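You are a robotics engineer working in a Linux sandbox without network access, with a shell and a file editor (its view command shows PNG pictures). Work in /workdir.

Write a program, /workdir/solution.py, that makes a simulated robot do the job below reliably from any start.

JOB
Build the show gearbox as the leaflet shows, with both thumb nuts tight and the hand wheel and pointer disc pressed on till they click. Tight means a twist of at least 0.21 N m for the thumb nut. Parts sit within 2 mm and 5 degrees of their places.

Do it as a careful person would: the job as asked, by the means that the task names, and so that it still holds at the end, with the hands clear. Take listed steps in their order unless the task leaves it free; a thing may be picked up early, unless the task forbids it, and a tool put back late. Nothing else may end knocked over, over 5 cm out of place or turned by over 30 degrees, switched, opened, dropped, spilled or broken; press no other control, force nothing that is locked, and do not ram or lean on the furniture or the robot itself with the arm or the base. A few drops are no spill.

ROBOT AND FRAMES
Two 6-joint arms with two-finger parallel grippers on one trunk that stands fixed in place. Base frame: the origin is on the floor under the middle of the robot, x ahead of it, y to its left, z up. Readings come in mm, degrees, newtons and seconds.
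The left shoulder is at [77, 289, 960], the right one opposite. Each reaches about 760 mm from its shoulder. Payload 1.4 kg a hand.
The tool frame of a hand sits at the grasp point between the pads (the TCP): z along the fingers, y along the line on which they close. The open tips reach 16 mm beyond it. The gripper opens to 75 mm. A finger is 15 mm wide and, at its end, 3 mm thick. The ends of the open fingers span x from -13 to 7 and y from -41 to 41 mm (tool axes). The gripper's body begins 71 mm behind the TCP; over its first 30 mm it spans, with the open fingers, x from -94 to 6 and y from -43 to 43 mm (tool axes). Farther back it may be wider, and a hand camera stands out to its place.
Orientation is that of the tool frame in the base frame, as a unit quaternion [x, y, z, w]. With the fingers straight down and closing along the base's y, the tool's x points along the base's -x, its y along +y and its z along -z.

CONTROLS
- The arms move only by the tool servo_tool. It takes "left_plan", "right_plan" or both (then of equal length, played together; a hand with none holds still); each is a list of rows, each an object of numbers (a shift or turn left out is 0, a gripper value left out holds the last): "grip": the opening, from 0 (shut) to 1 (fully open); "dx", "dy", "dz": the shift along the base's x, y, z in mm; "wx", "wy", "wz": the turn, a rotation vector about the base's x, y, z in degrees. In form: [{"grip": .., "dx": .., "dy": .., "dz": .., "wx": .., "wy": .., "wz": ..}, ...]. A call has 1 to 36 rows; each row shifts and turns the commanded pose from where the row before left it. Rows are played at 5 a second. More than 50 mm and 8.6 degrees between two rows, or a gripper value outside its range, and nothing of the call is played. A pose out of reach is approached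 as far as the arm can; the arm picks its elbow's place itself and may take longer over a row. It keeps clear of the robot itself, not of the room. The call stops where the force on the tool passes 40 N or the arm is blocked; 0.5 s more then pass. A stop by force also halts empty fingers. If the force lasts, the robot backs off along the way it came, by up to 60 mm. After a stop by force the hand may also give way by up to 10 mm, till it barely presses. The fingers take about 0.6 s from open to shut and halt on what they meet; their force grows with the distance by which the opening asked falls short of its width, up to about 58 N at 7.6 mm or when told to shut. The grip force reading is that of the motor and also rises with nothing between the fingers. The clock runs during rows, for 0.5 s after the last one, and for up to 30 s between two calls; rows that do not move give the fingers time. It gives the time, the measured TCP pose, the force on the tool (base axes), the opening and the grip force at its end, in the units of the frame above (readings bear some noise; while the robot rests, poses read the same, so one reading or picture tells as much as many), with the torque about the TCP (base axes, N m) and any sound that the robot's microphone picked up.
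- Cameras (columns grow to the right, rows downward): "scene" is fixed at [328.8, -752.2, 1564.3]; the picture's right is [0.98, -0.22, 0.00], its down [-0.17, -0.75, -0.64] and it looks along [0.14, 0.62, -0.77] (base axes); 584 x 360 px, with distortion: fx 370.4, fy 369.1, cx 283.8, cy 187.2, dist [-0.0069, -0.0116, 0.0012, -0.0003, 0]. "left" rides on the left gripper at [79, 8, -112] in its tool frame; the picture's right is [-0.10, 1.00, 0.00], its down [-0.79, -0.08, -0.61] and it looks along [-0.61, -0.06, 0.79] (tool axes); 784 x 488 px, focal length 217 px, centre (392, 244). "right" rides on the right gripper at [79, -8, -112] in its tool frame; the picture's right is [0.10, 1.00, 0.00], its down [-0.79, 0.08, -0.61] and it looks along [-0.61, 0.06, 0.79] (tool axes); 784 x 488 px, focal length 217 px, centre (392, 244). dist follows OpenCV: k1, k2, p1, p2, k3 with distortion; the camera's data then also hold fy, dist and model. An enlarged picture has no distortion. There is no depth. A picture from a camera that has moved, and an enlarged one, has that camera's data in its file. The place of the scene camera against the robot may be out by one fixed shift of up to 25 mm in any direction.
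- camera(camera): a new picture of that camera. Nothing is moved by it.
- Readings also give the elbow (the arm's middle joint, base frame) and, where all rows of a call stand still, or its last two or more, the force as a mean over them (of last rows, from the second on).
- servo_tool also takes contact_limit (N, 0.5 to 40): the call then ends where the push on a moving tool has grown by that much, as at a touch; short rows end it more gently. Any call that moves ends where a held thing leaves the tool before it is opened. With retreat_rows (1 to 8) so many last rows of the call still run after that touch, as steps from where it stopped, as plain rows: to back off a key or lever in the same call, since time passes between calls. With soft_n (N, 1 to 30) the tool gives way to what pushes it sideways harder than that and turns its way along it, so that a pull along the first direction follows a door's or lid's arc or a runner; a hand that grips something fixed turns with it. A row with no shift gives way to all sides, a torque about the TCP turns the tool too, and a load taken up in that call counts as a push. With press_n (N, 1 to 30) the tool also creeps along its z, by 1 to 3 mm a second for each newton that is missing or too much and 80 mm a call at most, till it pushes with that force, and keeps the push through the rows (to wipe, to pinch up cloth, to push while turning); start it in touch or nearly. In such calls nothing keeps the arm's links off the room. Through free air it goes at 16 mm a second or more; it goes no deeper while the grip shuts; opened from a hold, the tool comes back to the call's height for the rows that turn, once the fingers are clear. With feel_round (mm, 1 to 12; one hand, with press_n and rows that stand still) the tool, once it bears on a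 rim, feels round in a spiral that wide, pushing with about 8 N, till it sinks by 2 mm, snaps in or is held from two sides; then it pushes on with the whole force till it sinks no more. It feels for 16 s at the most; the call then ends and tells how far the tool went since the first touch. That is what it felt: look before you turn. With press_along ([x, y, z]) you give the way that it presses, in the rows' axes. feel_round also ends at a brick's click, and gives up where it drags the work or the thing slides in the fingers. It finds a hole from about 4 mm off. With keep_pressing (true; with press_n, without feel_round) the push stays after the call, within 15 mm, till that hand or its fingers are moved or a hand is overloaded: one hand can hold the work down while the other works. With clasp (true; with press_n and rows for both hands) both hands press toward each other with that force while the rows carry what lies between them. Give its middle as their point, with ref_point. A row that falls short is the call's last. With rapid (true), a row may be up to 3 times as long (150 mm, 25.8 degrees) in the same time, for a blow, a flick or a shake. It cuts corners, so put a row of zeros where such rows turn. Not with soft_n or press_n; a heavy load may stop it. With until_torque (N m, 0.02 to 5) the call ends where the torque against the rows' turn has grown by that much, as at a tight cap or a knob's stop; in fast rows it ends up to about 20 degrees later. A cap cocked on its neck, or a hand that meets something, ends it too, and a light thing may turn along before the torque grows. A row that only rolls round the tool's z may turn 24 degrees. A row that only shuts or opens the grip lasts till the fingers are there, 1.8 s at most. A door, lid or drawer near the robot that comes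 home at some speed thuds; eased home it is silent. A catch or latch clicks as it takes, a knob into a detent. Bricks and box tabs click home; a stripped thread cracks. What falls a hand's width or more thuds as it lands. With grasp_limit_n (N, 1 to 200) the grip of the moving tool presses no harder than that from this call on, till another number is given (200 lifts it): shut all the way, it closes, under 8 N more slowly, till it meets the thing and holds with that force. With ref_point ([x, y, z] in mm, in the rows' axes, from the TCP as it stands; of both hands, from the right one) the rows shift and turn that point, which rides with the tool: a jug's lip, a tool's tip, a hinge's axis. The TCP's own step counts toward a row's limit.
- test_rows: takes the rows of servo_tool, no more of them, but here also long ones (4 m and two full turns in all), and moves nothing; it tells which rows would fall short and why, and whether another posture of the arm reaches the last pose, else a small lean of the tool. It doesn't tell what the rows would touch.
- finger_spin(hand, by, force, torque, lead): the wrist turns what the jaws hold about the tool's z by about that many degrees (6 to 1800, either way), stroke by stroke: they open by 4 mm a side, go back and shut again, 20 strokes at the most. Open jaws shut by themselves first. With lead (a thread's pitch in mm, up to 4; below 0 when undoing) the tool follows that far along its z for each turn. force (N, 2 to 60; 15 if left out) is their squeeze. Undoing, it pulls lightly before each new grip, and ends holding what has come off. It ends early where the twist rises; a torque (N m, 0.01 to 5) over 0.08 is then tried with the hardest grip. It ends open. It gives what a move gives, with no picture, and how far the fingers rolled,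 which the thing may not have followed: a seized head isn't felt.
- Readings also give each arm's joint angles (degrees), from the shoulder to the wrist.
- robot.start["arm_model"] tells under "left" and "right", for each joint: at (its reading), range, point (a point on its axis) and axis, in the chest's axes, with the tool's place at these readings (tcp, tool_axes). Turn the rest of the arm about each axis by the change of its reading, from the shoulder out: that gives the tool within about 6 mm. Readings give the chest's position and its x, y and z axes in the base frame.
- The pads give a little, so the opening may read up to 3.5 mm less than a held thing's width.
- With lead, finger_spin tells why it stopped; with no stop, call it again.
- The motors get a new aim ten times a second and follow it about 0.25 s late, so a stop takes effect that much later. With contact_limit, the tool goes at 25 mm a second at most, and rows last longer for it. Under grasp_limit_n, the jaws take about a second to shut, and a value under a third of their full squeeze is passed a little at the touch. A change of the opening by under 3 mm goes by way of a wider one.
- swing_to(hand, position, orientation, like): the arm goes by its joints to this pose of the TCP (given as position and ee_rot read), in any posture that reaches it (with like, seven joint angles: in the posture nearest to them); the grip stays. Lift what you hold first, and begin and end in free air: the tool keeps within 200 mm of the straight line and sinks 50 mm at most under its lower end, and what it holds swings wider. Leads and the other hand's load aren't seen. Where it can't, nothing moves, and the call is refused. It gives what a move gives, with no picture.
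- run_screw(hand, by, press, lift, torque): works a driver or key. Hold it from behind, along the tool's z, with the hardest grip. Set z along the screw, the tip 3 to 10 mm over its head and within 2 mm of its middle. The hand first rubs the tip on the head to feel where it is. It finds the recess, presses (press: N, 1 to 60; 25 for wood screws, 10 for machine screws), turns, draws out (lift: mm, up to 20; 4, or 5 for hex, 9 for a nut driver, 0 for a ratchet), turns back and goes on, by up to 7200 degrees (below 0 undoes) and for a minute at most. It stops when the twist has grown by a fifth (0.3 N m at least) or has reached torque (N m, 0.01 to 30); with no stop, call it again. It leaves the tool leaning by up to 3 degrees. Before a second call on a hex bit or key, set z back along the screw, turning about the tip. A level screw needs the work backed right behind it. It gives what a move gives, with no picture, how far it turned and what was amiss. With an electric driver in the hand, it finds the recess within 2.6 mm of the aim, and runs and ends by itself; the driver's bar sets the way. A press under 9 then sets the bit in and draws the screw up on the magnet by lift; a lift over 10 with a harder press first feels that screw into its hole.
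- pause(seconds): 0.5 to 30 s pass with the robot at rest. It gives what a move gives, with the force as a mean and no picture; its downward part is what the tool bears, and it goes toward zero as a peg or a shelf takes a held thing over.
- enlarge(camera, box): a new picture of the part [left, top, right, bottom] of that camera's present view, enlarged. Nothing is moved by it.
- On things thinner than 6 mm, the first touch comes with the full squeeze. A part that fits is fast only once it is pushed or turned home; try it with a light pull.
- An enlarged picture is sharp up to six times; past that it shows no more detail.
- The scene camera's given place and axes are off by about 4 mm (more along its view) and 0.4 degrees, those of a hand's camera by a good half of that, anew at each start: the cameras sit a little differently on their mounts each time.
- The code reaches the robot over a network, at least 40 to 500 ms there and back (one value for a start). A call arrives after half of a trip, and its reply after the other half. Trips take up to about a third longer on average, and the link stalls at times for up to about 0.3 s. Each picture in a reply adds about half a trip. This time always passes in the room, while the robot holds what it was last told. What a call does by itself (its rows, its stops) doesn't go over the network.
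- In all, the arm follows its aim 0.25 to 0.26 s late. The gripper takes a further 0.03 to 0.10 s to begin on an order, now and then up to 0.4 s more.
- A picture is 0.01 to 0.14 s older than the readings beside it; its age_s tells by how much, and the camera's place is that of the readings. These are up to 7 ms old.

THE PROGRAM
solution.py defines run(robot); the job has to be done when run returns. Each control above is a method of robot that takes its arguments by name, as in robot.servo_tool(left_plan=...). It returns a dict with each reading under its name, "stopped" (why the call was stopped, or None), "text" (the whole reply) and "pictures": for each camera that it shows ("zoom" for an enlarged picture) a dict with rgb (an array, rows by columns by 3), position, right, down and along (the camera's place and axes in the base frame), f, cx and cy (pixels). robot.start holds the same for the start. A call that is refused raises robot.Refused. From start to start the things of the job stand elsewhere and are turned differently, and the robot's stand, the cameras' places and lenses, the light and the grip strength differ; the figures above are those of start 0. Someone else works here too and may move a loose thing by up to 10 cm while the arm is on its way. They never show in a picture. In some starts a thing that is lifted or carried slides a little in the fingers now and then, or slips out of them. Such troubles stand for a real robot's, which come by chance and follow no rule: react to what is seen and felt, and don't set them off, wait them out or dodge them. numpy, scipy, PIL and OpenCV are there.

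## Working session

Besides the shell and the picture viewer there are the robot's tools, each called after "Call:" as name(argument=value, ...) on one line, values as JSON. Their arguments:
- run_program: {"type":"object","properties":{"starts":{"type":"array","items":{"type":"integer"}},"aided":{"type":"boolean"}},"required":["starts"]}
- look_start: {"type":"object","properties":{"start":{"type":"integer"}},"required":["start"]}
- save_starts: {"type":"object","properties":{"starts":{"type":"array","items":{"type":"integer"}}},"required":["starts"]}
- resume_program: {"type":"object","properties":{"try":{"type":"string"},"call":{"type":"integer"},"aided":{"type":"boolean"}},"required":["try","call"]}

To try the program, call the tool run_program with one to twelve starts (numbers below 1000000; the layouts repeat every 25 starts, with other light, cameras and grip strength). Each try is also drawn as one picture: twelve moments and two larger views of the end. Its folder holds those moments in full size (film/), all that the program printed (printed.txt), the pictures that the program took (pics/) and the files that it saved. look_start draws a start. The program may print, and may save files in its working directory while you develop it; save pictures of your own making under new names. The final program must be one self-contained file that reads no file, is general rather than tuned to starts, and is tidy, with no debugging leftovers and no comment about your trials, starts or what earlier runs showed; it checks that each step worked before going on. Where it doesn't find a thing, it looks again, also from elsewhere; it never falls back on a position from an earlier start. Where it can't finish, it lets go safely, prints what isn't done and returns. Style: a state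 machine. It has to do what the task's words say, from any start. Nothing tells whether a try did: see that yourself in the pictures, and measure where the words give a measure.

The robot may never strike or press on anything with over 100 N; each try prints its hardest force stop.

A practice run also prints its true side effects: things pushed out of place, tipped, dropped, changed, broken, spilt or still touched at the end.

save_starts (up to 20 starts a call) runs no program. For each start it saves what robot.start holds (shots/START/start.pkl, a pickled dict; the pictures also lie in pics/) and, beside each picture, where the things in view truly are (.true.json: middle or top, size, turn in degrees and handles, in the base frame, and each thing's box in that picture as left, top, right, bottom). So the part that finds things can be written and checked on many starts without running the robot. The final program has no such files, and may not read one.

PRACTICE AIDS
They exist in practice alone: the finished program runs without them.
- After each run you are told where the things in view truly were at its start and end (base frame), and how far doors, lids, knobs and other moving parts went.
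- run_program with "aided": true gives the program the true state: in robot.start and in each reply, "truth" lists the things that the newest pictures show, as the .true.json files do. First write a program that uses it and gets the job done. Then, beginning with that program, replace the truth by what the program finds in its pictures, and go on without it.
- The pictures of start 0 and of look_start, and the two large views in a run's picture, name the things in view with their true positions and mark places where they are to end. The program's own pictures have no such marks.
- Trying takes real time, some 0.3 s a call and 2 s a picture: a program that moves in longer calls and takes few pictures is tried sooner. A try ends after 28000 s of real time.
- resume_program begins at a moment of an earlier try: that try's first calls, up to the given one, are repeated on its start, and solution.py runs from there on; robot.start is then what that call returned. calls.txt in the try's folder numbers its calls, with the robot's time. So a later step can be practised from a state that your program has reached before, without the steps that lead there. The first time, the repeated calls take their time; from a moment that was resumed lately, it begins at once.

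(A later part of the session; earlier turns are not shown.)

```bash
cd /workdir; wc -l src/*; cat src/10_geometry.py src/20_arm.py src/30_calibrate.py
```

```text
  145 src/10_geometry.py
  184 src/20_arm.py
  142 src/30_calibrate.py
  107 src/40_shape.py
   95 src/45_catalogue.py
  150 src/50_fit.py
  211 src/55_find.py
  125 src/60_plan.py
  219 src/70_machine.py
    5 src/90_run.py
 1383 total
"""Builds the show gearbox with two soft arms and their hand cameras.

The arms first survey the bench and calibrate themselves from the pictures. A state
machine then takes the leaflet's steps in order: look, grasp, carry, align, seat, check.
Lengths are in mm, angles in degrees unless noted, and poses are 4 x 4 matrices.
"""
import copy
import itertools
from dataclasses import dataclass, field

import cv2
import numpy as np
from scipy import ndimage
from scipy.linalg import block_diag
from scipy.spatial import ConvexHull
from scipy.spatial.transform import Rotation

# ---------------------------------------------------------------- geometry

UP = np.array([0.0, 0.0, 1.0])
BENCH = 740.0


def pose(position=(0, 0, 0), rotation=np.eye(3)):
    out = np.eye(4)
    out[:3, :3] = rotation
    out[:3, 3] = position
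    return out


def turn(vector):
    """Rotation matrix of a rotation vector in degrees."""
    return cv2.Rodrigues(np.radians(np.asarray(vector, float)))[0]


def turn_of(rotation):
    return Rotation.from_matrix(rotation[..., :3, :3]).as_rotvec(degrees=True)


def inverse(frame):
    return pose(-frame[:3, :3].T @ frame[:3, 3], frame[:3, :3].T)


def apply(frame, points):
    return np.asarray(points, float) @ frame[:3, :3].T + frame[:3, 3]


def shifted(frame, shift):
    return pose(frame[:3, 3] + shift, frame[:3, :3])


def nudged(frame, step):
    """The frame shifted by step[:3] and turned about its own origin by step[3:]."""
    return pose(frame[:3, 3] + step[:3], turn(step[3:]) @ frame[:3, :3])


def difference(goal, frame):
    """The step that nudges frame to goal."""
    return np.r_[goal[:3, 3] - frame[:3, 3], turn_of(goal[:3, :3] @ frame[:3, :3].T)]


def turn_about(point, vector):
    rotation = turn(vector)
    return pose(point - rotation @ point, rotation)


def norm(vectors):
    return np.linalg.norm(vectors, axis=-1)


def unit(vectors):
    return vectors / np.maximum(norm(vectors), 1e-9)[..., None]


def skew(vectors):
    return np.cross(np.eye(3), vectors[..., None, :])


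def wrap(angle, period=360.0):
    return (angle + period / 2) % period - period / 2


def heading(vector):
    return np.degrees(np.arctan2(vector[1], vector[0]))


def lean_of(frame):
    return np.degrees(np.arccos(np.clip(frame[2, 2], -1, 1)))


def turn_between(start, end):
    """The shortest rotation vector that takes one direction to another."""
    axis = np.cross(start, end)
    return unit(axis) * np.degrees(np.arctan2(norm(axis), start @ end))


def hand_rotation(yaw, tilt):
    """Fingers down, closing level, then tilted to point outward along the heading yaw."""
    return turn([0, 0, yaw]) @ turn([0, -tilt, 0]) @ np.diag([-1.0, 1.0, -1.0])


class View:
    """A picture with its pinhole model; frame is the camera's pose in the room."""

    def __init__(self, picture):
        self.rgb = np.ascontiguousarray(picture["rgb"], np.uint8)
        axes = np.c_[picture["right"], picture["down"], picture["along"]]
        self.read = pose(picture["position"], Rotation.from_matrix(axes).as_matrix())
        self.frame = self.read
        self.focal = float(picture["f"])
        self.centre = np.array([picture["cx"], picture["cy"]]) - 0.5
        self.size = np.array(self.rgb.shape[1::-1])
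        self.arm = self.joints = self.play = self.opening = self.read_mount = None
        self.cache = {}

    @property
    def eye(self):
        return self.frame[:3, 3]

    @property
    def tool(self):
        return self.frame @ inverse(self.arm.mount())

    def project(self, points):
        """Pixels and depths of room points."""
        local = (np.asarray(points, float) - self.eye) @ self.frame[:3, :3]
        depth = local[..., 2]
        return self.centre + self.focal * local[..., :2] / np.maximum(depth, 1)[..., None], depth

    def shows(self, pixels, depth, margin=1.0):
        return (depth > 15) & ((pixels >= margin) & (pixels <= self.size - 1 - margin)).all(-1)

    def rays(self, pixels):
        flat = (np.asarray(pixels, float) - self.centre) / self.focal
        return np.concatenate([flat, np.ones(flat.shape[:-1] + (1,))], -1) @ self.frame[:3, :3].T


def sample(image, pixels):
    """Bilinear values of an image at an array of pixel positions of any shape."""
    count, width = pixels.size // 2, 1024
    grid = np.zeros((-(-max(count, 1) // width) * width, 2), np.float32)
    grid[:count] = np.clip(pixels.reshape(-1, 2), -10, 10000)
    values = cv2.remap(image, grid.reshape(-1, width, 2), None, cv2.INTER_LINEAR,
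                       borderMode=cv2.BORDER_REPLICATE)
    return values.reshape((-1,) + image.shape[2:])[:count].reshape(pixels.shape[:-1] + image.shape[2:])
# ---------------------------------------------------------------- the arms

FULL_OPENING = 75.0
PAD = np.array([-1.0, 0.0, 7.0])
LINK_MASSES = np.array([0.0, 1.3, 1.0, 0.45, 0.4, 0.7])
JOINT_PLAY = np.array([0.10, 0.02, 0.02, 0.0, 0.07, 0.03])
# What calibration finds for an arm: joint offsets, sag of joints 2 to 5 in degrees per N m,
# shift and turn of the arm's foot, and turn of the camera on its mount.
ERROR_MEAN = np.r_[np.zeros(6), 0.045, 0.015, 0.34, 0.48, np.zeros(9)]
ERROR_SPREAD = np.r_[1.5, 1.0, 1.0, 3.0, 3.0, 3.0, 0.02, 0.02, 0.12, 0.12,
                     10.0, 10.0, 10.0, 0.7, 0.7, 0.01, 0.2, 0.2, 0.2]


class Arm:
    """One arm: its kinematics, its calibrated errors and its moves in true room coordinates."""

    def __init__(self, robot, side):
        self.robot, self.side = robot, side
        self.outward = 1.0 if side == "left" else -1.0
        start = robot.start
        model = start["arm_model"][side]
        chest = pose(start["chest position"], np.array(start["chest axes"]).T)
        self.used = [k for k, axis in enumerate(model["axis"]) if any(axis)]
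        self.axes = unit(np.array(model["axis"])[self.used] @ chest[:3, :3].T)
        self.points = apply(chest, np.array(model["point"])[self.used])
        self.zero = np.array(model["at"])[self.used]
        self.limits = np.array(model["range"])[self.used]
        tool_axes = Rotation.from_matrix(np.array(model["tool_axes"]).T).as_matrix()
        self.zero_tool = chest @ pose(model["tcp"], tool_axes)
        self.foot = self.points[0]
        self.lens = View(start["pictures"][side])
        self.read_mount = inverse(self.zero_tool) @ self.lens.read
        self.mount_shift = np.zeros(3)
        self.errors = ERROR_MEAN.copy()
        self.joints, self.play = self.zero, np.zeros(6)
        self.update(start)

    # Kinematics.

    def chain(self, joints):
        """Tool pose, joint axes and points on them for these joint angles."""
        frame, axes, points = np.eye(4), np.empty((6, 3)), np.empty((6, 3))
        for k in range(6):
            axes[k], points[k] = frame[:3, :3] @ self.axes[k], apply(frame, self.points[k])
            frame = frame @ turn_about(self.points[k], self.axes[k] * (joints[k] - self.zero[k]))
        return frame @ self.zero_tool, axes, points

    def jacobian(self, joints, point=None):
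        """Step of a point that rides on the tool, per degree of each joint."""
        tool, axes, points = self.chain(joints)
        point = tool[:3, 3] if point is None else point
        return np.c_[np.radians(np.cross(axes, point - points)), axes].T

    def solve(self, tool):
        """Joint angles for a tool pose, elbow up, or None if the links are too short."""
        wrist = apply(tool, [-44, 0, -200])
        joints = np.array([heading(wrist - self.foot) * self.axes[0, 2], 35, 80, 50, 90, 0])
        for _ in range(25):
            miss = difference(tool, self.chain(joints)[0])
            if np.abs(miss).max() < 0.01:
                return joints
            step = np.linalg.lstsq(self.jacobian(joints), miss, rcond=1e-4)[0]
            joints = joints + step * min(1.0, 35 / np.abs(step).max())
            joints[2] = max(joints[2], 16.0)
        return None

    def slack(self, tool):
        """Degrees that the tightest joint has to spare at this true tool pose; below 0: out of reach."""
        joints = self.solve(inverse(self.foot_error(self.errors)) @ tool)
        if joints is None:
            return -90.0
        joints = joints - self.errors[:6]
        return min(np.min(joints - self.limits[:, 0]), np.min(self.limits[:, 1] - joints), (joints[2] - 20) / 2)

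    # Readings against truth.

    def foot_error(self, errors):
        return shifted(turn_about(self.foot, errors[13:16]), errors[10:13])

    def correction(self, joints, play, errors):
        """The motion that takes a pose as it is read to where it truly is."""
        tool, axes, points = self.chain(joints)
        middles = np.r_[(points[:4] + points[1:5]) / 2, [points[5], apply(tool, [-35, 0, -90])]]
        weights = LINK_MASSES[:, None] * -9.81e-3 * UP
        loads = [np.cross(middles[k:] - points[k], weights[k:]).sum(0) @ axes[k] for k in range(1, 5)]
        bent = joints + play + errors[:6] + np.r_[0, errors[6:10] * loads, 0]
        return self.foot_error(errors) @ self.chain(bent)[0] @ inverse(tool)

    def mount(self, errors=None):
        errors = self.errors if errors is None else errors
        return turn_about(PAD, errors[16:19]) @ shifted(self.read_mount, self.mount_shift)

    def camera_frame(self, view, errors):
        tool = view.read @ inverse(self.read_mount)
        return self.correction(view.joints, view.play, errors) @ tool @ self.mount(errors)

    def as_read(self, tool):
        """The reading at which the tool truly has this pose."""
        read = inverse(self.correction(self.joints, 0, self.errors)) @ tool
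        if norm(difference(read, self.read)) < 15:
            joints = self.joints + np.linalg.solve(self.jacobian(self.joints), difference(read, self.read))
            return inverse(self.correction(joints, self.play, self.errors)) @ tool
        joints = self.solve(inverse(self.foot_error(self.errors)) @ tool)
        if joints is None:
            return read
        return inverse(self.correction(joints - self.errors[:6], 0, self.errors)) @ tool

    @property
    def tool(self):
        return self.correction(self.joints, self.play, self.errors) @ self.read

    def update(self, reply):
        def reading(name):
            return np.array(reply[f"{self.side}_{name}"], float)

        joints = reading("joint angles")[self.used]
        self.play = np.clip(self.play - (joints - self.joints), -JOINT_PLAY, JOINT_PLAY)
        self.joints = joints
        self.read = pose(reading("position"), Rotation.from_quat(reading("ee_rot")).as_matrix())
        self.force = reading("mean force" if f"{self.side}_mean force" in reply else "contact_force")
        self.opening = float(reading("opening"))
        self.reply = reply
        return reply

    # Moves and pictures.

    def play_rows(self, rows, **options):
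        for first in range(0, len(rows), 36):
            self.update(self.robot.servo_tool(**{f"{self.side}_plan": rows[first:first + 36]}, **options))
            if self.reply["stopped"]:
                return False
        return True

    def move(self, *tools, stride=40.0, swing=8.0, opening=None, settle=0, **options):
        """Goes through true tool poses in straight lines; False if the move was stopped."""
        rows, at = [], self.read
        for tool in tools:
            goal = self.as_read(tool)
            step = difference(goal, at)
            count = int(np.ceil(max(norm(step[:3]) / stride, norm(step[3:]) / swing, 1e-6)))
            rows += [row(step / count) for _ in range(count)]
            at = goal
        if opening is not None:
            rows[0]["grip"] = float(np.clip(opening / FULL_OPENING, 0, 1))
        return self.play_rows(rows + [row(np.zeros(6))] * settle, **options)

    def home_in(self, goal, point, tolerance, tries=8, **options):
        """Comes down onto a tool pose in shrinking steps, each of which corrects a tool point's miss."""
        for _ in range(tries):
            miss = apply(goal, point) - apply(self.tool, point)
            note("   home", miss, difference(goal, self.tool)[3:], self.force)  # dev
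            if norm(miss[:2]) < tolerance and abs(miss[2]) < 1.2:
                break
            if not self.move(shifted(goal, max(-0.5 * miss[2] - 0.7, 0) * UP), stride=12, swing=4, **options):
                return False
        return True

    def grip(self, opening, **options):
        return self.play_rows([{"grip": float(np.clip(opening / FULL_OPENING, 0, 1))}], **options)

    def look(self, points=None, zoom=6.0):
        """A picture from the hand camera: the whole view, or enlarged round some room points."""
        if points is None:
            picture = self.robot.camera(camera=self.side)["pictures"][self.side]
        else:
            self.lens.frame = self.tool @ self.mount()
            picture = self.robot.enlarge(camera=self.side, box=box_round(self.lens, points, zoom))["pictures"]["zoom"]
        view = View(picture)
        view.arm, view.joints, view.play, view.opening = self, self.joints, self.play, self.opening
        view.frame, view.read_mount = self.camera_frame(view, self.errors), inverse(self.read) @ view.read
        return view


def row(step):
    return dict(zip(("dx", "dy", "dz", "wx", "wy", "wz"), map(float, step)))


def box_round(view, points, zoom):
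    """The box of a view, of the view's own shape, that holds these points."""
    pixels = np.clip(view.project(points)[0], 0, view.size)
    low, high = pixels.min(0), pixels.max(0)
    size = view.size * np.clip(((high - low) / view.size).max(), 1 / zoom, 1)
    corner = np.clip((low + high - size) / 2, 0, view.size - size)
    return [int(round(value)) for value in np.r_[corner, corner + size]]
# ---------------------------------------------------------------- self-calibration

HAND_OUTLINE = np.array([[x, side * y, z] for side in (-1, 1) for x, y, z in
                         ((12, 46, 22), (14, 72, -62), (14, 60, -100), (-5, 40, -135))], float)


def hand_mask(view):
    """True where a whole hand-camera picture may show the hand itself."""
    mask = np.zeros(view.rgb.shape[:2], np.uint8)
    pixels = view.project(apply(view.tool, HAND_OUTLINE))[0]
    cv2.fillConvexPoly(mask, cv2.convexHull(pixels.astype(np.int32)), 1)
    return mask > 0


def feature_tracks(views):
    """Spots seen in several views, as arrays of view index, track index and ideal image point."""
    sift = cv2.SIFT_create(1800, contrastThreshold=0.02, enable_precise_upscale=True)
    spots, codes = [], []
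    for view in views:
        grey = cv2.cvtColor(smoothed(view), cv2.COLOR_RGB2GRAY).astype(np.uint8)
        found, code = sift.detectAndCompute(grey, (~hand_mask(view)).astype(np.uint8))
        spots.append((np.array([key.pt for key in found]) - view.centre) / view.focal)
        codes.append(np.sqrt(code / code.sum(1, keepdims=True)))
    parent = {}

    def root(node):
        while parent.setdefault(node, node) != node:
            parent[node] = parent[parent[node]]
            node = parent[node]
        return node

    for a, b in itertools.combinations(range(len(views)), 2):
        if views[a].frame[:3, 2] @ views[b].frame[:3, 2] < 0.4:
            continue
        gap = 1 - codes[a] @ codes[b].T
        own = np.arange(len(gap))
        best, least, mutual = gap.argmin(1), gap.min(1), gap.argmin(0)
        gap[own, best] = 1
        good = own[(mutual[best] == own) & (least < 0.6 * gap.min(1))]
        if len(good) < 14:
            continue
        agree = cv2.findEssentialMat(spots[a][good], spots[b][best[good]], np.eye(3), cv2.RANSAC, 0.999,
                                     0.7 / views[a].focal)[1]
        if agree is not None and agree.sum() >= max(12, 0.4 * len(good)):
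            for k in good[agree.ravel() > 0]:
                parent[root((a, k))] = root((b, best[k]))
    tracks = {}
    for node in list(parent):
        tracks.setdefault(root(node), []).append(node)
    tracks = [track for track in tracks.values() if len(track) == len({view for view, _ in track})]
    return (np.array([view for track in tracks for view, _ in track], int),
            np.array([k for k, track in enumerate(tracks) for _ in track], int),
            np.array([spots[view][k] for track in tracks for view, k in track]))


def pose_doubt(view):
    """Covariance of a hand camera's pose about the calibrated model: mostly play in the joints."""
    by_joint = view.arm.jacobian(view.joints, view.read[:3, 3]) * (0.015 + 0.6 * JOINT_PLAY)
    return by_joint @ by_joint.T + np.diag([0.15] * 3 + [0.02] * 3) ** 2


def summed(index, values, count):
    out = np.zeros((count,) + values.shape[1:])
    np.add.at(out, index, values)
    return out


def spot_equations(views, tracks, spots, scale):
    """Normal equations for the views' poses with the spots eliminated, and how to update the spots."""
    in_view, in_track, seen = tracks
    frames = np.array([view.frame for view in views])[in_view]
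    arm = spots[in_track] - frames[:, :3, 3]
    local = np.einsum("nji,nj->ni", frames[:, :3, :3], arm)
    depth, focal = np.maximum(local[:, 2:], 20), views[0].focal
    miss = focal * (local[:, :2] / depth - seen)
    weight = (local[:, 2] > 20) / (scale ** 2 + norm(miss) ** 2)
    slope = np.concatenate([np.tile(np.eye(2), (len(seen), 1, 1)), -(local[:, :2] / depth)[..., None]], 2)
    by_spot = (focal / depth)[..., None] * slope @ frames[:, :3, :3].transpose(0, 2, 1)
    by_view = np.concatenate([-by_spot, np.radians(by_spot @ skew(arm))], 2)
    spot_t, view_t = (weight[:, None, None] * part.transpose(0, 2, 1) for part in (by_spot, by_view))
    damping = np.eye(3) / (0.2 * norm(spots - views[0].eye) + 50)[:, None, None] ** 2
    spot_inverse = np.linalg.inv(summed(in_track, spot_t @ by_spot, len(spots)) + damping)
    spot_pull = summed(in_track, (spot_t @ miss[..., None])[..., 0], len(spots))
    mixed = np.zeros((len(views), 6, len(spots), 3))
    mixed[in_view, :, in_track] = view_t @ by_spot
    mixed = mixed.reshape(-1, len(spots), 3)
    reduced = np.einsum("amj,mjk->amk", mixed, spot_inverse).reshape(len(mixed), -1)
    mixed = mixed.reshape(len(mixed), -1)
    matrix = -reduced @ mixed.T
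    for k, block in enumerate(summed(in_view, view_t @ by_view, len(views))):
        matrix[6 * k:6 * k + 6, 6 * k:6 * k + 6] += block
    pull = summed(in_view, (view_t @ miss[..., None])[..., 0], len(views)).ravel() - reduced @ spot_pull.ravel()

    def moved_spots(view_steps):
        return spots - np.einsum("mij,mj->mi", spot_inverse, spot_pull + (view_steps @ mixed).reshape(-1, 3))

    return matrix, pull, moved_spots


def triangulate(views, tracks):
    in_view, in_track, seen = tracks
    frames = np.array([view.frame for view in views])[in_view]
    rays = unit(np.einsum("nij,nj->ni", frames[:, :3, :3], np.c_[seen, np.ones(len(seen))]))
    across = np.eye(3) - 0.9999 * rays[:, :, None] * rays[:, None, :]
    count = in_track.max() + 1
    pull = summed(in_track, across @ (frames[:, :3, 3] + 800 * rays)[..., None], count)
    return np.linalg.solve(summed(in_track, across, count), pull)[..., 0]


def adjust(arms, views, view_matrix, view_pull):
    """One Gauss-Newton step for the views' poses and the arms' errors; gives the views' steps."""
    poses, each = 6 * len(views), len(ERROR_MEAN)
    matrix = block_diag(view_matrix, np.diag(np.tile(ERROR_SPREAD, len(arms)) ** -2))
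    pull = np.concatenate([view_pull] + [(arm.errors - ERROR_MEAN) / ERROR_SPREAD ** 2 for arm in arms])
    for k, view in enumerate(views):
        arm = view.arm
        model = arm.camera_frame(view, arm.errors)
        by_error = [difference(model, arm.camera_frame(view, arm.errors + 0.01 * step)) * 100 for step in np.eye(each)]
        slope = np.r_[np.eye(6), by_error]
        index = np.r_[6 * k + np.arange(6), poses + each * arms.index(arm) + np.arange(each)]
        weighted = slope @ np.linalg.inv(pose_doubt(view))
        matrix[np.ix_(index, index)] += weighted @ slope.T
        pull[index] += weighted @ difference(view.frame, model)
    step = -np.linalg.solve(matrix, pull)
    for view, part in zip(views, step[:poses].reshape(-1, 6)):
        view.frame = nudged(view.frame, part)
    for arm, part in zip(arms, step[poses:].reshape(-1, each)):
        arm.errors = arm.errors + part
    return step[:poses]


def calibrate_by_spots(arms, views):
    """Bundle adjustment that finds the arms' errors roughly; False if the pictures share too few spots."""
    tracks = feature_tracks(views)
    if len(tracks[0]) < 300:
        return False
    for scale in (20, 8, 3, 1, 0.5):
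        spots = triangulate(views, tracks)
        for _ in range(4):
            matrix, pull, moved_spots = spot_equations(views, tracks, spots, scale)
            spots = moved_spots(adjust(arms, views, matrix, pull))
    return True
```

```bash
cd /workdir; cat src/40_shape.py src/45_catalogue.py src/50_fit.py
```

```text
# ---------------------------------------------------------------- shapes


class Shape:
    """A union of convex solids, each given by its corners.

    Its upward faces may bear marks (loops of points) and bores (x, radius, z, bevel).
    """

    def __init__(self, solids, bores=(), marks=(), spacing=1.0):
        hulls = [ConvexHull(corners) for corners in solids]
        self.planes = [np.unique(hull.equations.round(4), axis=0) for hull in hulls]
        self.solids, self.corners = solids, np.concatenate(solids)
        self.ball, *self.balls = [(corners.mean(0), norm(corners - corners.mean(0)).max())
                                  for corners in (self.corners, *solids)]
        self.height, self.radius = self.corners[:, 2].max(), norm(self.corners[:, :2]).max()
        self.middle = UP * self.height / 2
        edges = [edge + (k,) for k, hull in enumerate(hulls) for edge in self.edges_of(hull)]
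        edges += [edge + (-1,) for bore in bores for edge in self.rims_of(*bore)]
        edges += [(a, b, UP, UP, True, -1) for loop in marks for a, b in zip(loop, np.roll(loop, 1, 0))]
        starts, ends, first, second, sharp, owner = map(np.array, zip(*edges))
        counts = np.maximum(np.round(norm(ends - starts) / spacing), 1).astype(int)
        edge = np.repeat(np.arange(len(edges)), counts)
        along = np.concatenate([(np.arange(count) + 0.5) / count for count in counts])
        points = starts[edge] + along[:, None] * (ends - starts)[edge]
        bare = np.ones(len(points), bool)
        for k, planes in enumerate(self.planes):
            bare &= np.isin(owner[edge], (k, -1)) | ((points @ planes[:, :3].T + planes[:, 3]).max(1) > 0.02)
        edge, self.points = edge[bare], points[bare]
        self.tangents, self.lengths = unit(ends - starts)[edge], (norm(ends - starts) / counts)[edge]
        self.faces, self.sharp, self.sunk = np.stack([first[edge], second[edge]]), sharp[edge], owner[edge] < 0

    @staticmethod
    def edges_of(hull):
        normals = hull.equations[:, :3]
        for face, (corners, neighbours) in enumerate(zip(hull.simplices, hull.neighbors)):
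            for k, other in enumerate(neighbours):
                bend = normals[face] @ normals[other]
                if face < other and bend < 0.9999:
                    yield *hull.points[corners[[k - 1, k - 2]]], normals[face], normals[other], bend < 0.3

    @staticmethod
    def rims_of(x, radius, z, bevel):
        inner, outer = ring(radius, z - bevel, x, count=32), ring(radius + bevel, z, x, count=32)
        for k in range(32):
            wall = unit([x, 0, z - bevel] - (inner[k] + inner[k - 1]) / 2)
            slope = unit(wall + UP) if bevel else UP
            yield inner[k], inner[k - 1], slope, wall, True
            if bevel:
                yield outer[k], outer[k - 1], UP, slope, True

    def distance(self, points):
        """A lower bound of the points' distances from the shape; below 0 inside it."""
        return np.min([(points @ planes[:, :3].T + planes[:, 3]).max(-1) for planes in self.planes], 0)

    def hides(self, points, eye, margin):
        """Which points the shape, grown by the margin, hides from the eye."""
        hidden, rays = np.zeros(len(points), bool), eye - points
        directions = unit(rays)

        def passes(middle, reach):
            offset = eye - middle
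            return offset @ offset - (directions @ offset) ** 2 < (reach + abs(margin)) ** 2

        for planes, ball in zip(self.planes, self.balls) if passes(*self.ball).any() else ():
            near = ~hidden & passes(*ball)
            if near.any():
                outside = points[near] @ planes[:, :3].T + planes[:, 3] - margin
                rate = rays[near] @ planes[:, :3].T + 1e-9
                crossing = -outside / rate
                hidden[near] = (np.where(rate < 0, crossing, 0).max(1, initial=0)
                                < np.where(rate > 0, crossing, 1).min(1, initial=1))
        return hidden

    def contour(self, eye):
        """Indices of the edge points that show from the eye, given in the shape's own frame."""
        front = ((eye - self.points) * self.faces).sum(-1) > 0
        index = np.flatnonzero((front[0] != front[1]) | (front[0] & self.sharp))
        return index[~self.hides(self.points[index] + 1.5 * self.sunk[index, None] * UP, eye, -0.03)]


def ring(radius, z, x=0.0, y=0.0, count=None):
    angles = np.linspace(0, 2 * np.pi, count or int(24 + 1.5 * radius), endpoint=False)
    return np.c_[x + radius * np.cos(angles), y + radius * np.sin(angles), np.full(len(angles), z)]


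def drum(radius, low, high, bevel=0.0, x=0.0):
    levels = [(radius - bevel, low), (radius, low + bevel), (radius, high - bevel), (radius - bevel, high)]
    return np.concatenate([ring(r, z, x, count=int(24 + 1.5 * radius)) for r, z in levels[::1 if bevel else 3]])


def block(xs, ys, zs):
    return np.array(list(itertools.product(xs, ys, zs)), float)


def knurled(radius, low, high):
    return np.concatenate([ring(radius + out, z, count=48) for out, z in
                           ((0, low), (0.6, low + 0.5), (0.6, high - 0.5), (0, high))])


def gear(teeth, low, high):
    """The root disc and the bevelled teeth of a module 2.5 gear, with a tooth along x."""
    pitch = 1.25 * teeth
    flank = ((pitch - 3.5, 2.2), (pitch, 1.78), (pitch + 2.2, 0.7))
    tooth = np.array([(r, side * half * narrow, z) for r, half in flank for side in (-1, 1)
                      for narrow, z in ((0.3, low), (1, low + 0.9), (1, high - 0.9), (0.3, high))])
    return [drum(pitch - 3.1, low, high)] + [tooth @ turn([0, 0, 360 * k / teeth]) for k in range(teeth)]
# ---------------------------------------------------------------- the hand and the kit

# Cross-sections of a finger: z and the range of x in the tool frame, and the range outward from its pad.
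FINGER_SECTIONS = ((13.7, (-4.7, 6.3), (0, 2.5)), (-12, (-30.7, 6.8), (0.2, 7)), (-20, (-39, 6.8), (0.6, 10.3)),
                   (-49, (-72, 6.8), (2, 22)), (-69, (-95, 6.8), (2, 22)))


def finger(side, offset=0.0, pieces=4):
    sections = [block(xs, side * (offset + np.array(ys)), [z]) for z, xs, ys in FINGER_SECTIONS]
    return [np.concatenate(sections[k:k + 2]) for k in range(pieces)]


FINGERS = {side: Shape(finger(side), spacing=5) for side in (-1, 1)}
PALM = Shape([block((-94, 7), (-45, 45), (-100, -69)), drum(38, -230, -100, x=-44)], spacing=12)


def hand_bodies(tool, opening):
    return [(PALM, tool)] + [(shape, tool @ pose([0, side * opening / 2, 0])) for side, shape in FINGERS.items()]


@dataclass(eq=False)
class Kind:
    """A kind of part, standing on the origin of its frame."""
    name: str
    colour: str
    shape: Shape
    width: float = 0.0   # across the grip
    tips: float = 0.0    # height down to which the fingertips reach
    spins: tuple = ()    # (step, count) of the turns that tell how it is turned; none if it is round
    raised: float = 0.0  # height of what it lies on


def tube(radius, height):
    return Shape([drum(radius, 0, height, 0.5)], [(0, 4.3, height, 0.9)])


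def sleeved_gear(teeth, height):
    return Shape(gear(teeth, 0, 11.5) + [drum(8, 1, height, 1.0)], [(0, 4.15, height, 0)])


DECK, STUD, SHAFTS = 16.0, 108.0, (-60.0, -20.0, 20.0, 60.0)
SMALL_TOOTH, BIG_TOOTH = (360 / 66, 6), (360 / 126, 6)
DOUBLE_GEAR = Shape(gear(21, 0, 11.3) + gear(11, 11.3, 24), [(0, 4.15, 24, 0)])

BASE = Kind("base", "grey", Shape(
    [block((-125, 125), (-45, 45), (0, DECK))] + [np.r_[drum(4, 1, 71, x=x), ring(2.6, 73, x)] for x in (-STUD, STUD)],
    [(x, 4.1, DECK, 1.0) for x in SHAFTS], [ring(6.5, DECK, x, -36) for x in SHAFTS], 2), spins=((180, 2),))
HOLDER = Kind("shaft holder", "grey", Shape([block((-75, 75), (-20, 20), (0, 22))], spacing=2))
FULL_HOLDER = Kind("holder with the shafts", "grey", Shape(
    [HOLDER.shape.corners] + [drum(4, 5, 63, 0.9, x) for x in SHAFTS], spacing=2))
SHAFT = Kind("shaft", "grey", Shape([drum(4, 0, 58, 0.9)]), 8, 38, raised=5)
SHORT = Kind("short spacer", "red", tube(8, 12.5), 16, 3)
LONG = Kind("long spacer", "red", tube(8, 25), 16, 9)
PINION = Kind("input pinion", "grey", sleeved_gear(11, 64), 16, 42, (SMALL_TOOTH,))
BLUE = Kind("blue double gear", "blue", DOUBLE_GEAR, 31, 13.5, (BIG_TOOTH, (360 / 21, 21)))
YELLOW = Kind("yellow double gear", "yellow", DOUBLE_GEAR, 31, 13.5, (BIG_TOOTH, (360 / 21, 21)))
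OUTPUT = Kind("output gear", "grey", sleeved_gear(21, 39), 16, 21, (BIG_TOOTH,))
PILLAR = Kind("pillar", "grey", tube(10, 38), 20, 20)
BRIDGE = Kind("bridge plate", "grey", Shape(
    [block((-122, 122), (-18, 18), (0, 6))],
    [(side * x, radius, 6, 0.8) for side in (-1, 1) for x, radius in ((20, 4.5), (60, 11), (STUD, 4.5))],
    spacing=2), 36, -6, raised=12)
BUSH = Kind("bush", "brass", Shape([drum(14, 5.5, 13.5), drum(10.8, 0, 7, 0.8)], [(0, 8.3, 13.5, 0)]), 28, 7)
NUT = Kind("thumb nut", "grey", Shape(
    [knurled(13.2, 4, 14.5), drum(7, 0, 4)], [(0, 4.3, 14.5, 0)], [ring(13.2, 14.5)]), 27.5, 4)
WHEEL = Kind("hand wheel", "green", Shape(
    [knurled(25.2, 10, 20), drum(12, 0, 10), drum(5, 17, 40, 1.0, 17)], [], [ring(25.2, 20)]), 52, 7, ((15, 24),))
POINTER = Kind("pointer disc", "orange", Shape([drum(21, 10, 19.5, 1.0), drum(12, 0, 10)]), 42, 7)
REST = Kind("bridge rest", "grey", Shape([block((x - 5, x + 5), (-25, 25), (0, 12)) for x in (-85, 85)], spacing=5))


@dataclass(frozen=True)
class Step:
    """A part's place in the frame of the base."""
    kind: Kind
    x: float
    seat: float   # height of its foot when it is home
    entry: float  # height of its foot when it first meets its hole or pin


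S1, S2, S3, S4 = SHAFTS
SHAFT_FOOT, STUD_TOP, BRIDGE_TOP = 4.0, 73.0, DECK + 44
SHAFT_TOP, SLEEVE_TOP = SHAFT_FOOT + 58, DECK + 64
STEPS = (
    *(Step(SHAFT, x, SHAFT_FOOT, DECK) for x in SHAFTS),
    Step(SHORT, S3, DECK, SHAFT_TOP), Step(LONG, S4, DECK, SHAFT_TOP),
    Step(PINION, S1, DECK, SHAFT_TOP), Step(BLUE, S2, DECK, SHAFT_TOP),
    Step(YELLOW, S3, DECK + 12.5, SHAFT_TOP),
    Step(SHORT, S2, DECK + 24, SHAFT_TOP), Step(OUTPUT, S4, DECK + 25, SHAFT_TOP),
    *(Step(PILLAR, x, DECK, STUD_TOP) for x in (-STUD, STUD)),
    Step(BRIDGE, 0.0, DECK + 38, STUD_TOP),
    *(Step(BUSH, x, BRIDGE_TOP - 5.5, SLEEVE_TOP) for x in (S1, S4)),
    *(Step(NUT, x, BRIDGE_TOP, STUD_TOP) for x in (-STUD, STUD)),
    Step(WHEEL, S1, SLEEVE_TOP - 10, SLEEVE_TOP), Step(POINTER, S4, SLEEVE_TOP - 10, SLEEVE_TOP),
)
# ---------------------------------------------------------------- fitting shapes to pictures


class Contour:
    """The edges of a shape that one view should show, other bodies being in the way."""

    def __init__(self, view, shape, frame, others=(), most=500):
        self.view, self.shape = view, shape
        index = shape.contour(apply(inverse(frame), view.eye))
        index = index[view.shows(*view.project(apply(frame, shape.points[index])), margin=3)]
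        length = np.cumsum(shape.lengths[index])
        index = index[np.diff(length // max(0.6, length.max(initial=0) / most), prepend=-1) > 0]
        for other, place in others:
            own = inverse(place)
            index = index[~other.hides(apply(own @ frame, shape.points[index]), apply(own, view.eye), 0.8)]
        self.index, self.points, self.tangents = index, shape.points[index], shape.tangents[index]
        depth = view.project(apply(frame, self.points))[1]
        self.scale = view.focal / np.median(depth) if len(index) else 1.0

    def drawn(self, frame):
        """Pixels of the edge points and the edges' normals there."""
        pixels = self.view.project(apply(frame, self.points))[0]
        along = unit(self.view.project(apply(frame, self.points + 0.1 * self.tangents))[0] - pixels)
        return pixels, along[:, ::-1] * [1, -1]

    def scores(self, frame, shifts, blur):
        """How well the picture's edges agree with the contour, for each shift of the shape."""
        normals = self.drawn(frame)[1]
        pixels = self.view.project(apply(frame, self.points) + shifts[:, None])[0]
        field = sample(edge_field(self.view, max(0.7, round(2 * blur * self.scale) / 2)), pixels)
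        return np.einsum("spc,pc->s", field, doubled(normals).astype(np.float32)) / max(len(normals), 1)

    def offsets(self, frame, reach):
        """Pixels along each normal to the likeliest edge within reach, and that edge's weight."""
        pixels, normals = self.drawn(frame)
        span = max(reach * self.scale, 1.5)
        steps = np.arange(-np.ceil(span) - 1.5, np.ceil(span) + 1.6, 0.5)
        line = pixels[:, None] + steps[:, None] * normals[:, None]
        along = (normals[:, ::-1] * [1, -1])[:, None] * np.clip(0.3 * self.scale, 0.4, 2.0)
        colours = sum(sample(smoothed(self.view), line + side * along) for side in (-1, 0, 1)) / 3
        strength = norm(colours[:, 2:] - colours[:, :-2])
        before, here, after = strength[:, :-2], strength[:, 1:-1], strength[:, 2:]
        merit = ((here > before) & (here >= after)) * here * np.exp(-(steps[2:-2] / span) ** 2)
        best = np.arange(len(pixels)), merit.argmax(1)
        peak = 0.25 * (after[best] - before[best]) / np.maximum(2 * here[best] - before[best] - after[best], 1e-3)
        weight = (merit[best] > 0) * here[best] ** 3 / (here[best] ** 3 + 5.0 ** 3)
        return steps[2:-2][best[1]] + np.clip(peak, -0.5, 0.5), weight

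    def slopes(self, frame, pivot):
        """Pixels along each normal per mm and degree that the shape moves about the pivot."""
        pixels, normals = self.drawn(frame)
        points = apply(frame, self.points)
        moves = [np.eye(3)[k] for k in range(3)] + [np.radians(np.cross(axis, points - pivot)) for axis in np.eye(3)]
        return np.stack([((self.view.project(points + 0.1 * move)[0] - pixels) * normals).sum(1) * 10
                         for move in moves], 1)

    def equations(self, frame, reach):
        """Robust normal equations for the step that takes the shape onto the picture's edges."""
        slopes, (offsets, strength) = self.slopes(frame, frame[:3, 3]), self.offsets(frame, reach)
        noise = np.hypot(0.45, 0.1 * self.scale)
        weight = strength / (1 + (offsets / max(0.6 * reach * self.scale, 1.5 * noise)) ** 2) ** 2 / (3 * noise) ** 2
        return (slopes.T * weight) @ slopes, slopes.T @ (weight * offsets)


def doubled(normals):
    return np.stack([normals[..., 0] ** 2 - normals[..., 1] ** 2, 2 * normals[..., 0] * normals[..., 1]], -1)


def smoothed(view):
    if "smooth" not in view.cache:
        view.cache["smooth"] = cv2.GaussianBlur(view.rgb.astype(np.float32), (0, 0), 0.7)
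    return view.cache["smooth"]


def edge_directions(rgb, blur):
    """Per pixel, the edge normal with its angle doubled: of length near 1 on an edge, else near 0."""
    soft = cv2.GaussianBlur(rgb.astype(np.float32), (0, 0), blur)
    across, down = (cv2.Sobel(soft, -1, 1 - k, k, scale=1 / 8) for k in (0, 1))
    xx, yy, xy = (np.einsum("ijc,ijc->ij", a, b) for a, b in ((across, across), (down, down), (across, down)))
    return np.dstack([xx - yy, 2 * xy]) / (xx + yy + np.float32(12 / np.hypot(blur, 1)) ** 2)[..., None]


def edge_field(view, blur):
    if blur not in view.cache:
        view.cache[blur] = edge_directions(view.rgb, blur)
    return view.cache[blur]


@dataclass
class Fit:
    frame: np.ndarray
    support: float = 0.0
    doubt: np.ndarray = None


def grid(*axes):
    """All sums of multiples of some steps; each axis is (step vector, count to either side)."""
    lines = [np.arange(-count, count + 1)[:, None] * np.asarray(step, float) for step, count in axes]
    return np.array([sum(parts) for parts in itertools.product(*lines)])


def box_grid(step, across, height):
    return grid(*((step * axis, int(np.ceil(reach / step))) for axis, reach in zip(np.eye(3), (across, across, height))))


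def search(shape, frames, views, shifts, others=lambda view: (), blur=0.4):
    """The best of some poses, each tried at all the shifts."""
    best = Fit(frames[0], -1.0)
    for frame in frames:
        contours = [Contour(view, shape, frame, others(view), most=250) for view in views]
        weights = [len(contour.index) * min(contour.scale, 2.0) for contour in contours]
        if sum(weights) > 10:
            scores = sum(weight * contour.scores(frame, shifts, blur)
                         for contour, weight in zip(contours, weights) if weight) / sum(weights)
            if scores.max() > best.support:
                best = Fit(shifted(frame, shifts[scores.argmax()]), float(scores.max()))
    return best


def refine(shape, frame, views, doubt, others=lambda view: (), expected=None, pivot=(0, 0, 0),
           reaches=(1.2, 0.7, 0.4)):
    """Robust least-squares fit of a shape's edges to the views.

    doubt is the covariance, about the expected pose, of the pivot's place and of the turn round it.
    """
    centred = pose(pivot)
    expected = (frame if expected is None else expected) @ centred
    prior = np.linalg.inv(doubt)
    matrix, support = prior, 0.0
    for reach in reaches:
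        contours = [Contour(view, shape, frame, others(view)) for view in views]
        contours = [contour for contour in contours if len(contour.index) > 8]
        if not contours:
            return Fit(frame, 0.0, doubt)
        slopes = np.concatenate([contour.slopes(frame, apply(frame, pivot)) for contour in contours])
        offsets, strength = np.concatenate([contour.offsets(frame, reach) for contour in contours], 1)
        scale = np.concatenate([np.full(len(contour.index), contour.scale) for contour in contours])
        noise, step = np.hypot(0.45, 0.1 * scale), np.zeros(6)
        for tolerance in (reach * scale, 0.5 * reach * scale, 0.25 * reach * scale, 0, 0):
            agreement = 1 / (1 + ((offsets - slopes @ step) / (1.5 * np.maximum(tolerance, noise))) ** 2) ** 2
            weight = strength * agreement / (2 * noise) ** 2
            matrix = prior + (slopes.T * weight) @ slopes
            step = np.linalg.solve(matrix, slopes.T @ (weight * offsets) + prior @ difference(expected, frame @ centred))
        support = np.average(strength * (np.abs(offsets - slopes @ step) < 2 * noise), weights=np.minimum(scale, 2))
        frame = nudged(frame @ centred, step) @ inverse(centred)
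    return Fit(frame, float(support), np.linalg.inv(matrix))


def spread(across, height, lean, spin):
    return np.diag(np.array([across, across, height, lean, lean, spin], float) ** 2)
```

```bash
cd /workdir; cat src/55_find.py src/60_plan.py
```

```text
# ---------------------------------------------------------------- finding things


def calibrate_mount(arm, views):
    """Finds where the camera sits from enlarged pictures of the open fingertips."""
    fingers = Shape(finger(-1, views[0].opening / 2, 2) + finger(1, views[0].opening / 2, 2), spacing=0.5)
    fingers.sharp[:] = False
    for view in views:
        view.frame = arm.read_mount
    fit = search(fingers, [np.eye(4)], views, box_grid(1.5, 12, 12), blur=0.8)
    fit = search(fingers, [fit.frame], views, box_grid(0.5, 2.5, 5), blur=0.3)
    fit = search(fingers, [fit.frame], views, box_grid(0.2, 0.8, 1.6), blur=0.15)
    arm.mount_shift = -fit.frame[:3, 3]
    return fit.support


BENCH_TINT = np.array([0.59, 0.69, 0.80])
# Ranges of hue, saturation and brightness, in pictures balanced so that the bench has its usual tint.
COLOURS = {
    "red": ((-25, 10), (0.4, 1), (0.2, 9)),
    "orange": ((12, 32), (0.4, 1), (0.3, 9)),
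    "brass": ((30, 54), (0.35, 1), (0.12, 9)),
    "yellow": ((38, 68), (0.35, 1), (0.25, 9)),
    "green": ((105, 165), (0.35, 1), (0.15, 9)),
    "blue": ((200, 235), (0.47, 1), (0.25, 9)),
    "grey": ((-25, 335), (0, 0.2), (0, 9)),
    "bench": ((198, 222), (0.2, 0.44), (0.28, 9)),
}


def bench_colour(views):
    """The bench's colour as one camera sees it."""
    spots = grid(([12, 0, 0], 16), ([0, 12, 0], 40)) + [430, 0, BENCH]
    seen = []
    for view in views:
        pixels, weight = sight(view, spots)
        seen.append(sample(view.rgb, pixels[weight > 0]))
    return np.median(np.concatenate(seen), 0)


def colour_mask(view, colour):
    if "hsv" not in view.cache:
        hsv = cv2.cvtColor(smoothed(view) * np.float32(BENCH_TINT / view.arm.bench_colour), cv2.COLOR_RGB2HSV)
        hsv[..., 0] = (hsv[..., 0] + 25) % 360 - 25
        view.cache["hsv"] = hsv
    low, high = np.array(COLOURS[colour], float).T
    return cv2.inRange(view.cache["hsv"], low, high)


def sight(view, points):
    """Pixels of room points in a whole picture, and how well it shows each: 0 if not at all."""
    if "hand" not in view.cache:
        view.cache["hand"] = hand_mask(view).astype(np.uint8)
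    pixels, depth = view.project(points)
    distance = norm(points - view.eye)
    steepness = (view.eye[2] - points[..., 2]) / distance
    shown = view.shows(pixels, depth) & (sample(view.cache["hand"], pixels) == 0) & (steepness > 0.3)
    return pixels, shown * steepness * (200 / distance) ** 2


def views_of(views, point, count):
    """The whole pictures that show a point best."""
    weights = np.array([sight(view, point[None])[1][0] for view in views])
    return [views[k] for k in np.argsort(-weights)[:count] if weights[k] > 0.06 * weights.max()]


class Mosaic:
    """The bench from above: at each spot, the share of the pictures that see a colour there."""

    STEP, CORNER, SIZE = 2.0, np.array([130.0, -760.0]), (340, 700)

    def __init__(self, views, height):
        self.views, self.shares = views, {}
        spots = self.CORNER + self.STEP * np.moveaxis(np.indices(self.SIZE), 0, -1)
        self.spots = np.dstack([spots, np.full(self.SIZE, BENCH + height)])
        self.sights = [[part.astype(np.float32) for part in sight(view, self.spots)] for view in views]
        self.weight = sum(weight for _, weight in self.sights)
        self.bare = np.minimum(3 * self.share("bench"), 1)

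    def share(self, colour):
        if colour not in self.shares:
            votes = sum(weight * sample(colour_mask(view, colour), pixels)
                        for view, (pixels, weight) in zip(self.views, self.sights))
            self.shares[colour] = votes / (255 * self.weight + 1e-6)
        return self.shares[colour]

    def blobs(self, kind, rest):
        """Poses at which the outline of a part, resting like this, covers a patch of its colour."""
        corners = apply(rest, kind.shape.corners)
        corners = corners[ConvexHull(corners[:, :2]).vertices]
        reach = norm(corners[:, :2])
        half = int(reach.max() / self.STEP) + 8
        is_round = np.ptp(corners[:, :2], axis=0).min() > 1.8 * reach.max()
        yaws = [0.0] if is_round else np.linspace(0, 180, int(0.7 * reach.max()) + 4, endpoint=False)
        best, best_yaw = np.zeros(self.SIZE, np.float32), np.zeros(self.SIZE)
        for yaw in yaws:
            inside = np.zeros((2 * half + 1,) * 2, np.uint8)
            cv2.fillConvexPoly(inside, np.int32((corners @ turn([0, 0, -yaw]))[:, 1::-1] / self.STEP + half + 0.5), 1)
            away = cv2.distanceTransform(1 - inside, cv2.DIST_L2, 3)
            around = (away > 2) & (away < 6)
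            inside, around = (np.float32(area / area.sum()) for area in (inside, around))
            coloured = np.minimum(2 * cv2.filter2D(self.share(kind.colour), -1, inside), 1)
            score = coloured * cv2.filter2D(self.bare, -1, around - inside)
            best_yaw[score > best], best = yaw, np.maximum(best, score)
        best = cv2.GaussianBlur(best, (0, 0), 1)
        peaks = np.argwhere((best == ndimage.maximum_filter(best, 15)) & (best > 0.2))
        peaks = sorted(map(tuple, peaks), key=lambda peak: -best[peak])
        return [(pose([*self.spots[peak][:2], BENCH], turn([0, 0, best_yaw[peak]])) @ rest, best[peak])
                for peak in peaks]


@dataclass(eq=False)
class Thing:
    kind: Kind
    frame: np.ndarray
    merit: float = 0.0
    placed: bool = False

    @property
    def middle(self):
        return apply(self.frame, self.kind.shape.middle)

    def box(self, margin):
        corners = self.kind.shape.corners
        return apply(self.frame, block(*zip(corners.min(0) - margin, corners.max(0) + margin)))


def in_the_way(things, hand=()):
    """For a view, the bodies that may hide something: its own hand, these things and another hand."""
    return lambda view: [*hand_bodies(view.tool, view.opening), *hand,
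                         *((thing.kind.shape, thing.frame) for thing in things)]


def locate(kind, frame, views, across, height, others=(), lean=0.5):
    """Fits a part that is roughly at this pose and turned any way about its own axis."""
    hiding, doubt = in_the_way(others), spread(2, height / 3, lean, 3)
    shifts, blur = box_grid(1.3, across, height), 0.9
    for step, count in kind.spins or ((0, 1),):
        frames = [frame @ pose(rotation=turn([0, 0, step * k])) for k in range(count)]
        frame = search(kind.shape, frames, views, shifts, hiding, blur).frame
        fit = refine(kind.shape, frame, views, doubt, hiding, reaches=(2.5, 1.6, 1.0, 0.6, 0.4))
        frame, shifts, blur = fit.frame, np.zeros((1, 3)), 0.4
    return fit


def find(mosaic, wanted, known, height=1.3):
    """The things that the mosaic shows among the wanted kinds, where no known thing is."""
    candidates = []
    for kind in dict.fromkeys(wanted):
        blobs = [(frame, score) for frame, score in mosaic.blobs(kind, pose([0, 0, kind.raised]))
                 if not any(overlap(Thing(kind, frame), other) for other in known)]
        missing = wanted.count(kind)
        for frame, score in blobs[:14]:
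            views = views_of(mosaic.views, frame[:3, 3], 6 if kind.shape.radius < 50 else 12)
            fit = locate(kind, frame, views, 10, height, known)
            if fit.support > 0.45:
                candidates.append(Thing(kind, fit.frame, fit.support + 0.4 * score))
            missing -= fit.support > 0.72
            if not missing:
                break
    found, wanted = [], list(wanted)
    for thing in sorted(candidates, key=lambda thing: -thing.merit):
        if thing.kind in wanted and not any(overlap(thing, other) for other in found):
            wanted.remove(thing.kind)
            found.append(thing)
    find.candidates = candidates
    return found


def overlap(one, other):
    return any(a.kind.shape.distance(apply(inverse(a.frame), [*b.middle[:2], a.frame[2, 3] + 3])) < 3
               for a, b in ((one, other), (other, one)))


def thing_equations(views, things, reach):
    """Normal equations for the views' poses from the outlines of things that stand on the bench."""
    matrix, pull, updates = np.zeros((6 * len(views),) * 2), np.zeros(6 * len(views)), []
    for thing in things:
        centre, hiding = thing.frame[:3, 3], in_the_way([other for other in things if other is not thing])
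        own = np.linalg.inv(spread(10, 0.4, 0.25, 5))
        own_pull = own @ difference(thing.frame, standing(thing.frame, thing.kind.raised))
        mixed = np.zeros((len(pull), 6))
        for view in views_of(views, centre, 14):
            contour = Contour(view, thing.kind.shape, thing.frame, hiding(view), most=300)
            if len(contour.index) > 8:
                block, drag = contour.equations(thing.frame, reach)
                carry = -np.block([[np.eye(3), -np.radians(skew(centre - view.eye))], [np.zeros((3, 3)), np.eye(3)]])
                part = slice(6 * views.index(view), 6 * views.index(view) + 6)
                own, own_pull, mixed[part] = own + block, own_pull - drag, carry.T @ block
                matrix[part, part] += carry.T @ block @ carry
                pull[part] -= carry.T @ drag
        matrix -= mixed @ np.linalg.solve(own, mixed.T)
        pull -= mixed @ np.linalg.solve(own, own_pull)
        updates.append((own, own_pull, mixed))

    def move_things(view_steps):
        for thing, (own, own_pull, mixed) in zip(things, updates):
            thing.frame = nudged(thing.frame, -np.linalg.solve(own, own_pull + view_steps @ mixed))

    return matrix, pull, move_things


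def standing(frame, height=0.0):
    """The pose set upright, at this height above the bench."""
    return pose([*frame[:2, 3], BENCH + height], turn(turn_between(frame[:3, 2], UP)) @ frame[:3, :3])


def calibrate_by_things(arms, views, things, reaches):
    for reach in reaches:
        matrix, pull, move_things = thing_equations(views, things, reach)
        move_things(adjust(arms, views, matrix, pull))
# ---------------------------------------------------------------- planning


def skin(corners, spacing):
    """Points spread over the surface of a convex solid."""
    hull, points = ConvexHull(corners), []
    for a, b, c in hull.points[hull.simplices]:
        count = int(max(norm(b - a), norm(c - a), norm(c - b)) / spacing * 1.5) + 1
        points += [a + (i * (b - a) + j * (c - a)) / count for i in range(count + 1) for j in range(count + 1 - i)]
    points = np.r_[hull.points, points]
    return points[np.unique(np.round(points / spacing), axis=0, return_index=True)[1]]


FINGER_SKIN = np.concatenate([skin(solid, spacing) for solid, spacing in zip(finger(1), (2.5, 4, 5, 7))])
BODY_SKIN = np.concatenate([skin(block((-97, 10), (-48, 48), (-100, -66)), 8),
                            skin(block((60, 98), (-28, 28), (-131, -93)), 6),
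                            skin(block((0, 60), (-12, 12), (-120, -104)), 6)])


def hand_skin(opening):
    one = FINGER_SKIN + [0, opening / 2, 0]
    return np.r_[one, one * [1, -1, 1], BODY_SKIN]


class Terrain:
    """The heights of all that stands on the bench, in 1 mm cells, and the same grown sideways by margins."""

    MARGINS, TRUNK = (0, 1.5, 3, 5, 8, 14), (150, 400)

    def __init__(self, things, clutter):
        heights = clutter.copy()
        solids = [apply(thing.frame, solid) for thing in things for solid in thing.kind.shape.solids]
        for corners in sorted(solids, key=lambda corners: corners[:, 2].max()):
            outline = cv2.convexHull(np.int32((corners[:, :2] - Mosaic.CORNER)[:, ::-1] * 16))
            cv2.fillConvexPoly(heights, outline, int(np.clip(corners[:, 2].max() - BENCH, 0, 255)), shift=4)
        self.maps = [cv2.dilate(heights, np.uint8(np.hypot(*np.mgrid[-14:15, -14:15]) <= margin))
                     for margin in self.MARGINS]

    def headroom(self, points, level):
        """How far the lowest of these points is above the terrain, grown by that level's margin."""
        cells = np.clip(np.int32(points[:, :2] - Mosaic.CORNER + 0.5), 0, np.array(self.maps[0].shape) - 1)
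        return np.min(points[:, 2] - BENCH - self.maps[level][cells[:, 0], cells[:, 1]])

    def clearance(self, points):
        """The greatest margin that these points keep; below 0 if they touch something."""
        if ((points[:, 0] < self.TRUNK[0]) & (np.abs(points[:, 1]) < self.TRUNK[1])).any():
            return -1
        return max((margin for level, margin in enumerate(self.MARGINS) if self.headroom(points, level) > 0), default=-1)

    def route(self, start, goal, points):
        """Tool poses from start to goal that take these points of the tool over all in between."""
        step = difference(goal, start)
        count = int(max(norm(step[:2]) / 10, norm(step[3:]) / 4)) + 1
        poses = [nudged(start, step * k / count) for k in range(count + 1)]
        needed = np.array([tool[2, 3] + 12 - self.headroom(apply(tool, points), -1) for tool in poses])
        needed = ndimage.maximum_filter1d(needed, 9)
        needed = np.minimum(np.maximum.accumulate(needed), np.maximum.accumulate(needed[::-1])[::-1])
        lifted = [shifted(tool, max(height - tool[2, 3], 0) * UP) for tool, height in zip(poses, needed)]
        return lifted[:-1:3] + [lifted[-1], goal]


def clutter_heights(mosaic, things):
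    """Heights for the large things at the back of the bench that are no part of the kit."""
    taken = (mosaic.bare < 0.5) & (mosaic.spots[..., 0] > 560) & (mosaic.weight > 0)
    for thing in things:
        taken &= thing.kind.shape.radius + 15 < norm((mosaic.spots - thing.middle)[..., :2])
    beyond_bench = np.maximum.accumulate(mosaic.bare > 0.9, axis=0)
    depth = ndimage.distance_transform_edt(ndimage.binary_opening(taken & beyond_bench, iterations=6)) * Mosaic.STEP
    return np.uint8(np.kron(np.minimum((depth > 0) * 60 + 3 * depth, 220), np.ones((2, 2))))


def grasp_pose(point, yaw, tilt):
    """The tool pose whose pads are centred over a point and whose fingertips reach down to it."""
    rotation = hand_rotation(yaw, tilt)
    tips = (block(FINGER_SECTIONS[0][1], [0], [FINGER_SECTIONS[0][0]]) - PAD) @ rotation.T
    return pose(point - tips[:, 2].min() * UP - rotation @ PAD, rotation)


@dataclass
class Site:
    """Where a hand is to close or open round a part."""
    point: np.ndarray
    terrain: Terrain
    opening: float
    rise: float          # how far the hand has to go straight up from there
    yaws: tuple = ()     # the headings that the part allows; any if there are none

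    def best_yaw(self, arm, tilt):
        """The cost and heading of the best way for this arm to stand there."""
        ahead, points, best = heading(self.point - arm.foot), hand_skin(self.opening), (np.inf, None)
        for yaw in self.yaws or ahead + np.array(sorted(range(-105, 106, 15), key=abs)):
            tool, cost = grasp_pose(self.point, yaw, tilt), (wrap(yaw - ahead) / 60) ** 2
            clearance = self.terrain.clearance(apply(tool, points)) if cost < best[0] else -1
            if clearance < 0:
                continue
            cost += 30 / (1 + clearance) ** 1.5
            slack = min(arm.slack(tool), arm.slack(shifted(tool, self.rise * UP))) if cost < best[0] else -1
            if slack > 1:
                best = min(best, (cost + 12 / slack, yaw))
        return best


@dataclass
class Plan:
    cost: float
    arm: Arm
    tilt: float
    yaws: list


def plan_for(arms, sites):
    """The arm, and the tilt and headings of its hand, that suit all the sites best; None if none does."""
    plans = []
    for tilt, arm in itertools.product((12, 20, 4, 28, -5, 35, 42, -15, 48), arms):
        cost, yaws = ((tilt - 12) / 14) ** 2, []
        for site in sites:
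            too_far = norm((site.point - arm.foot)[:2]) > 580 + 4 * tilt
            if too_far or cost >= min((plan.cost for plan in plans), default=np.inf):
                break
            extra, yaw = site.best_yaw(arm, tilt)
            cost, yaws = cost + extra, yaws + [yaw]
        else:
            if np.isfinite(cost):
                plans.append(Plan(cost, arm, tilt, yaws))
    return min(plans, key=lambda plan: plan.cost, default=None)
```

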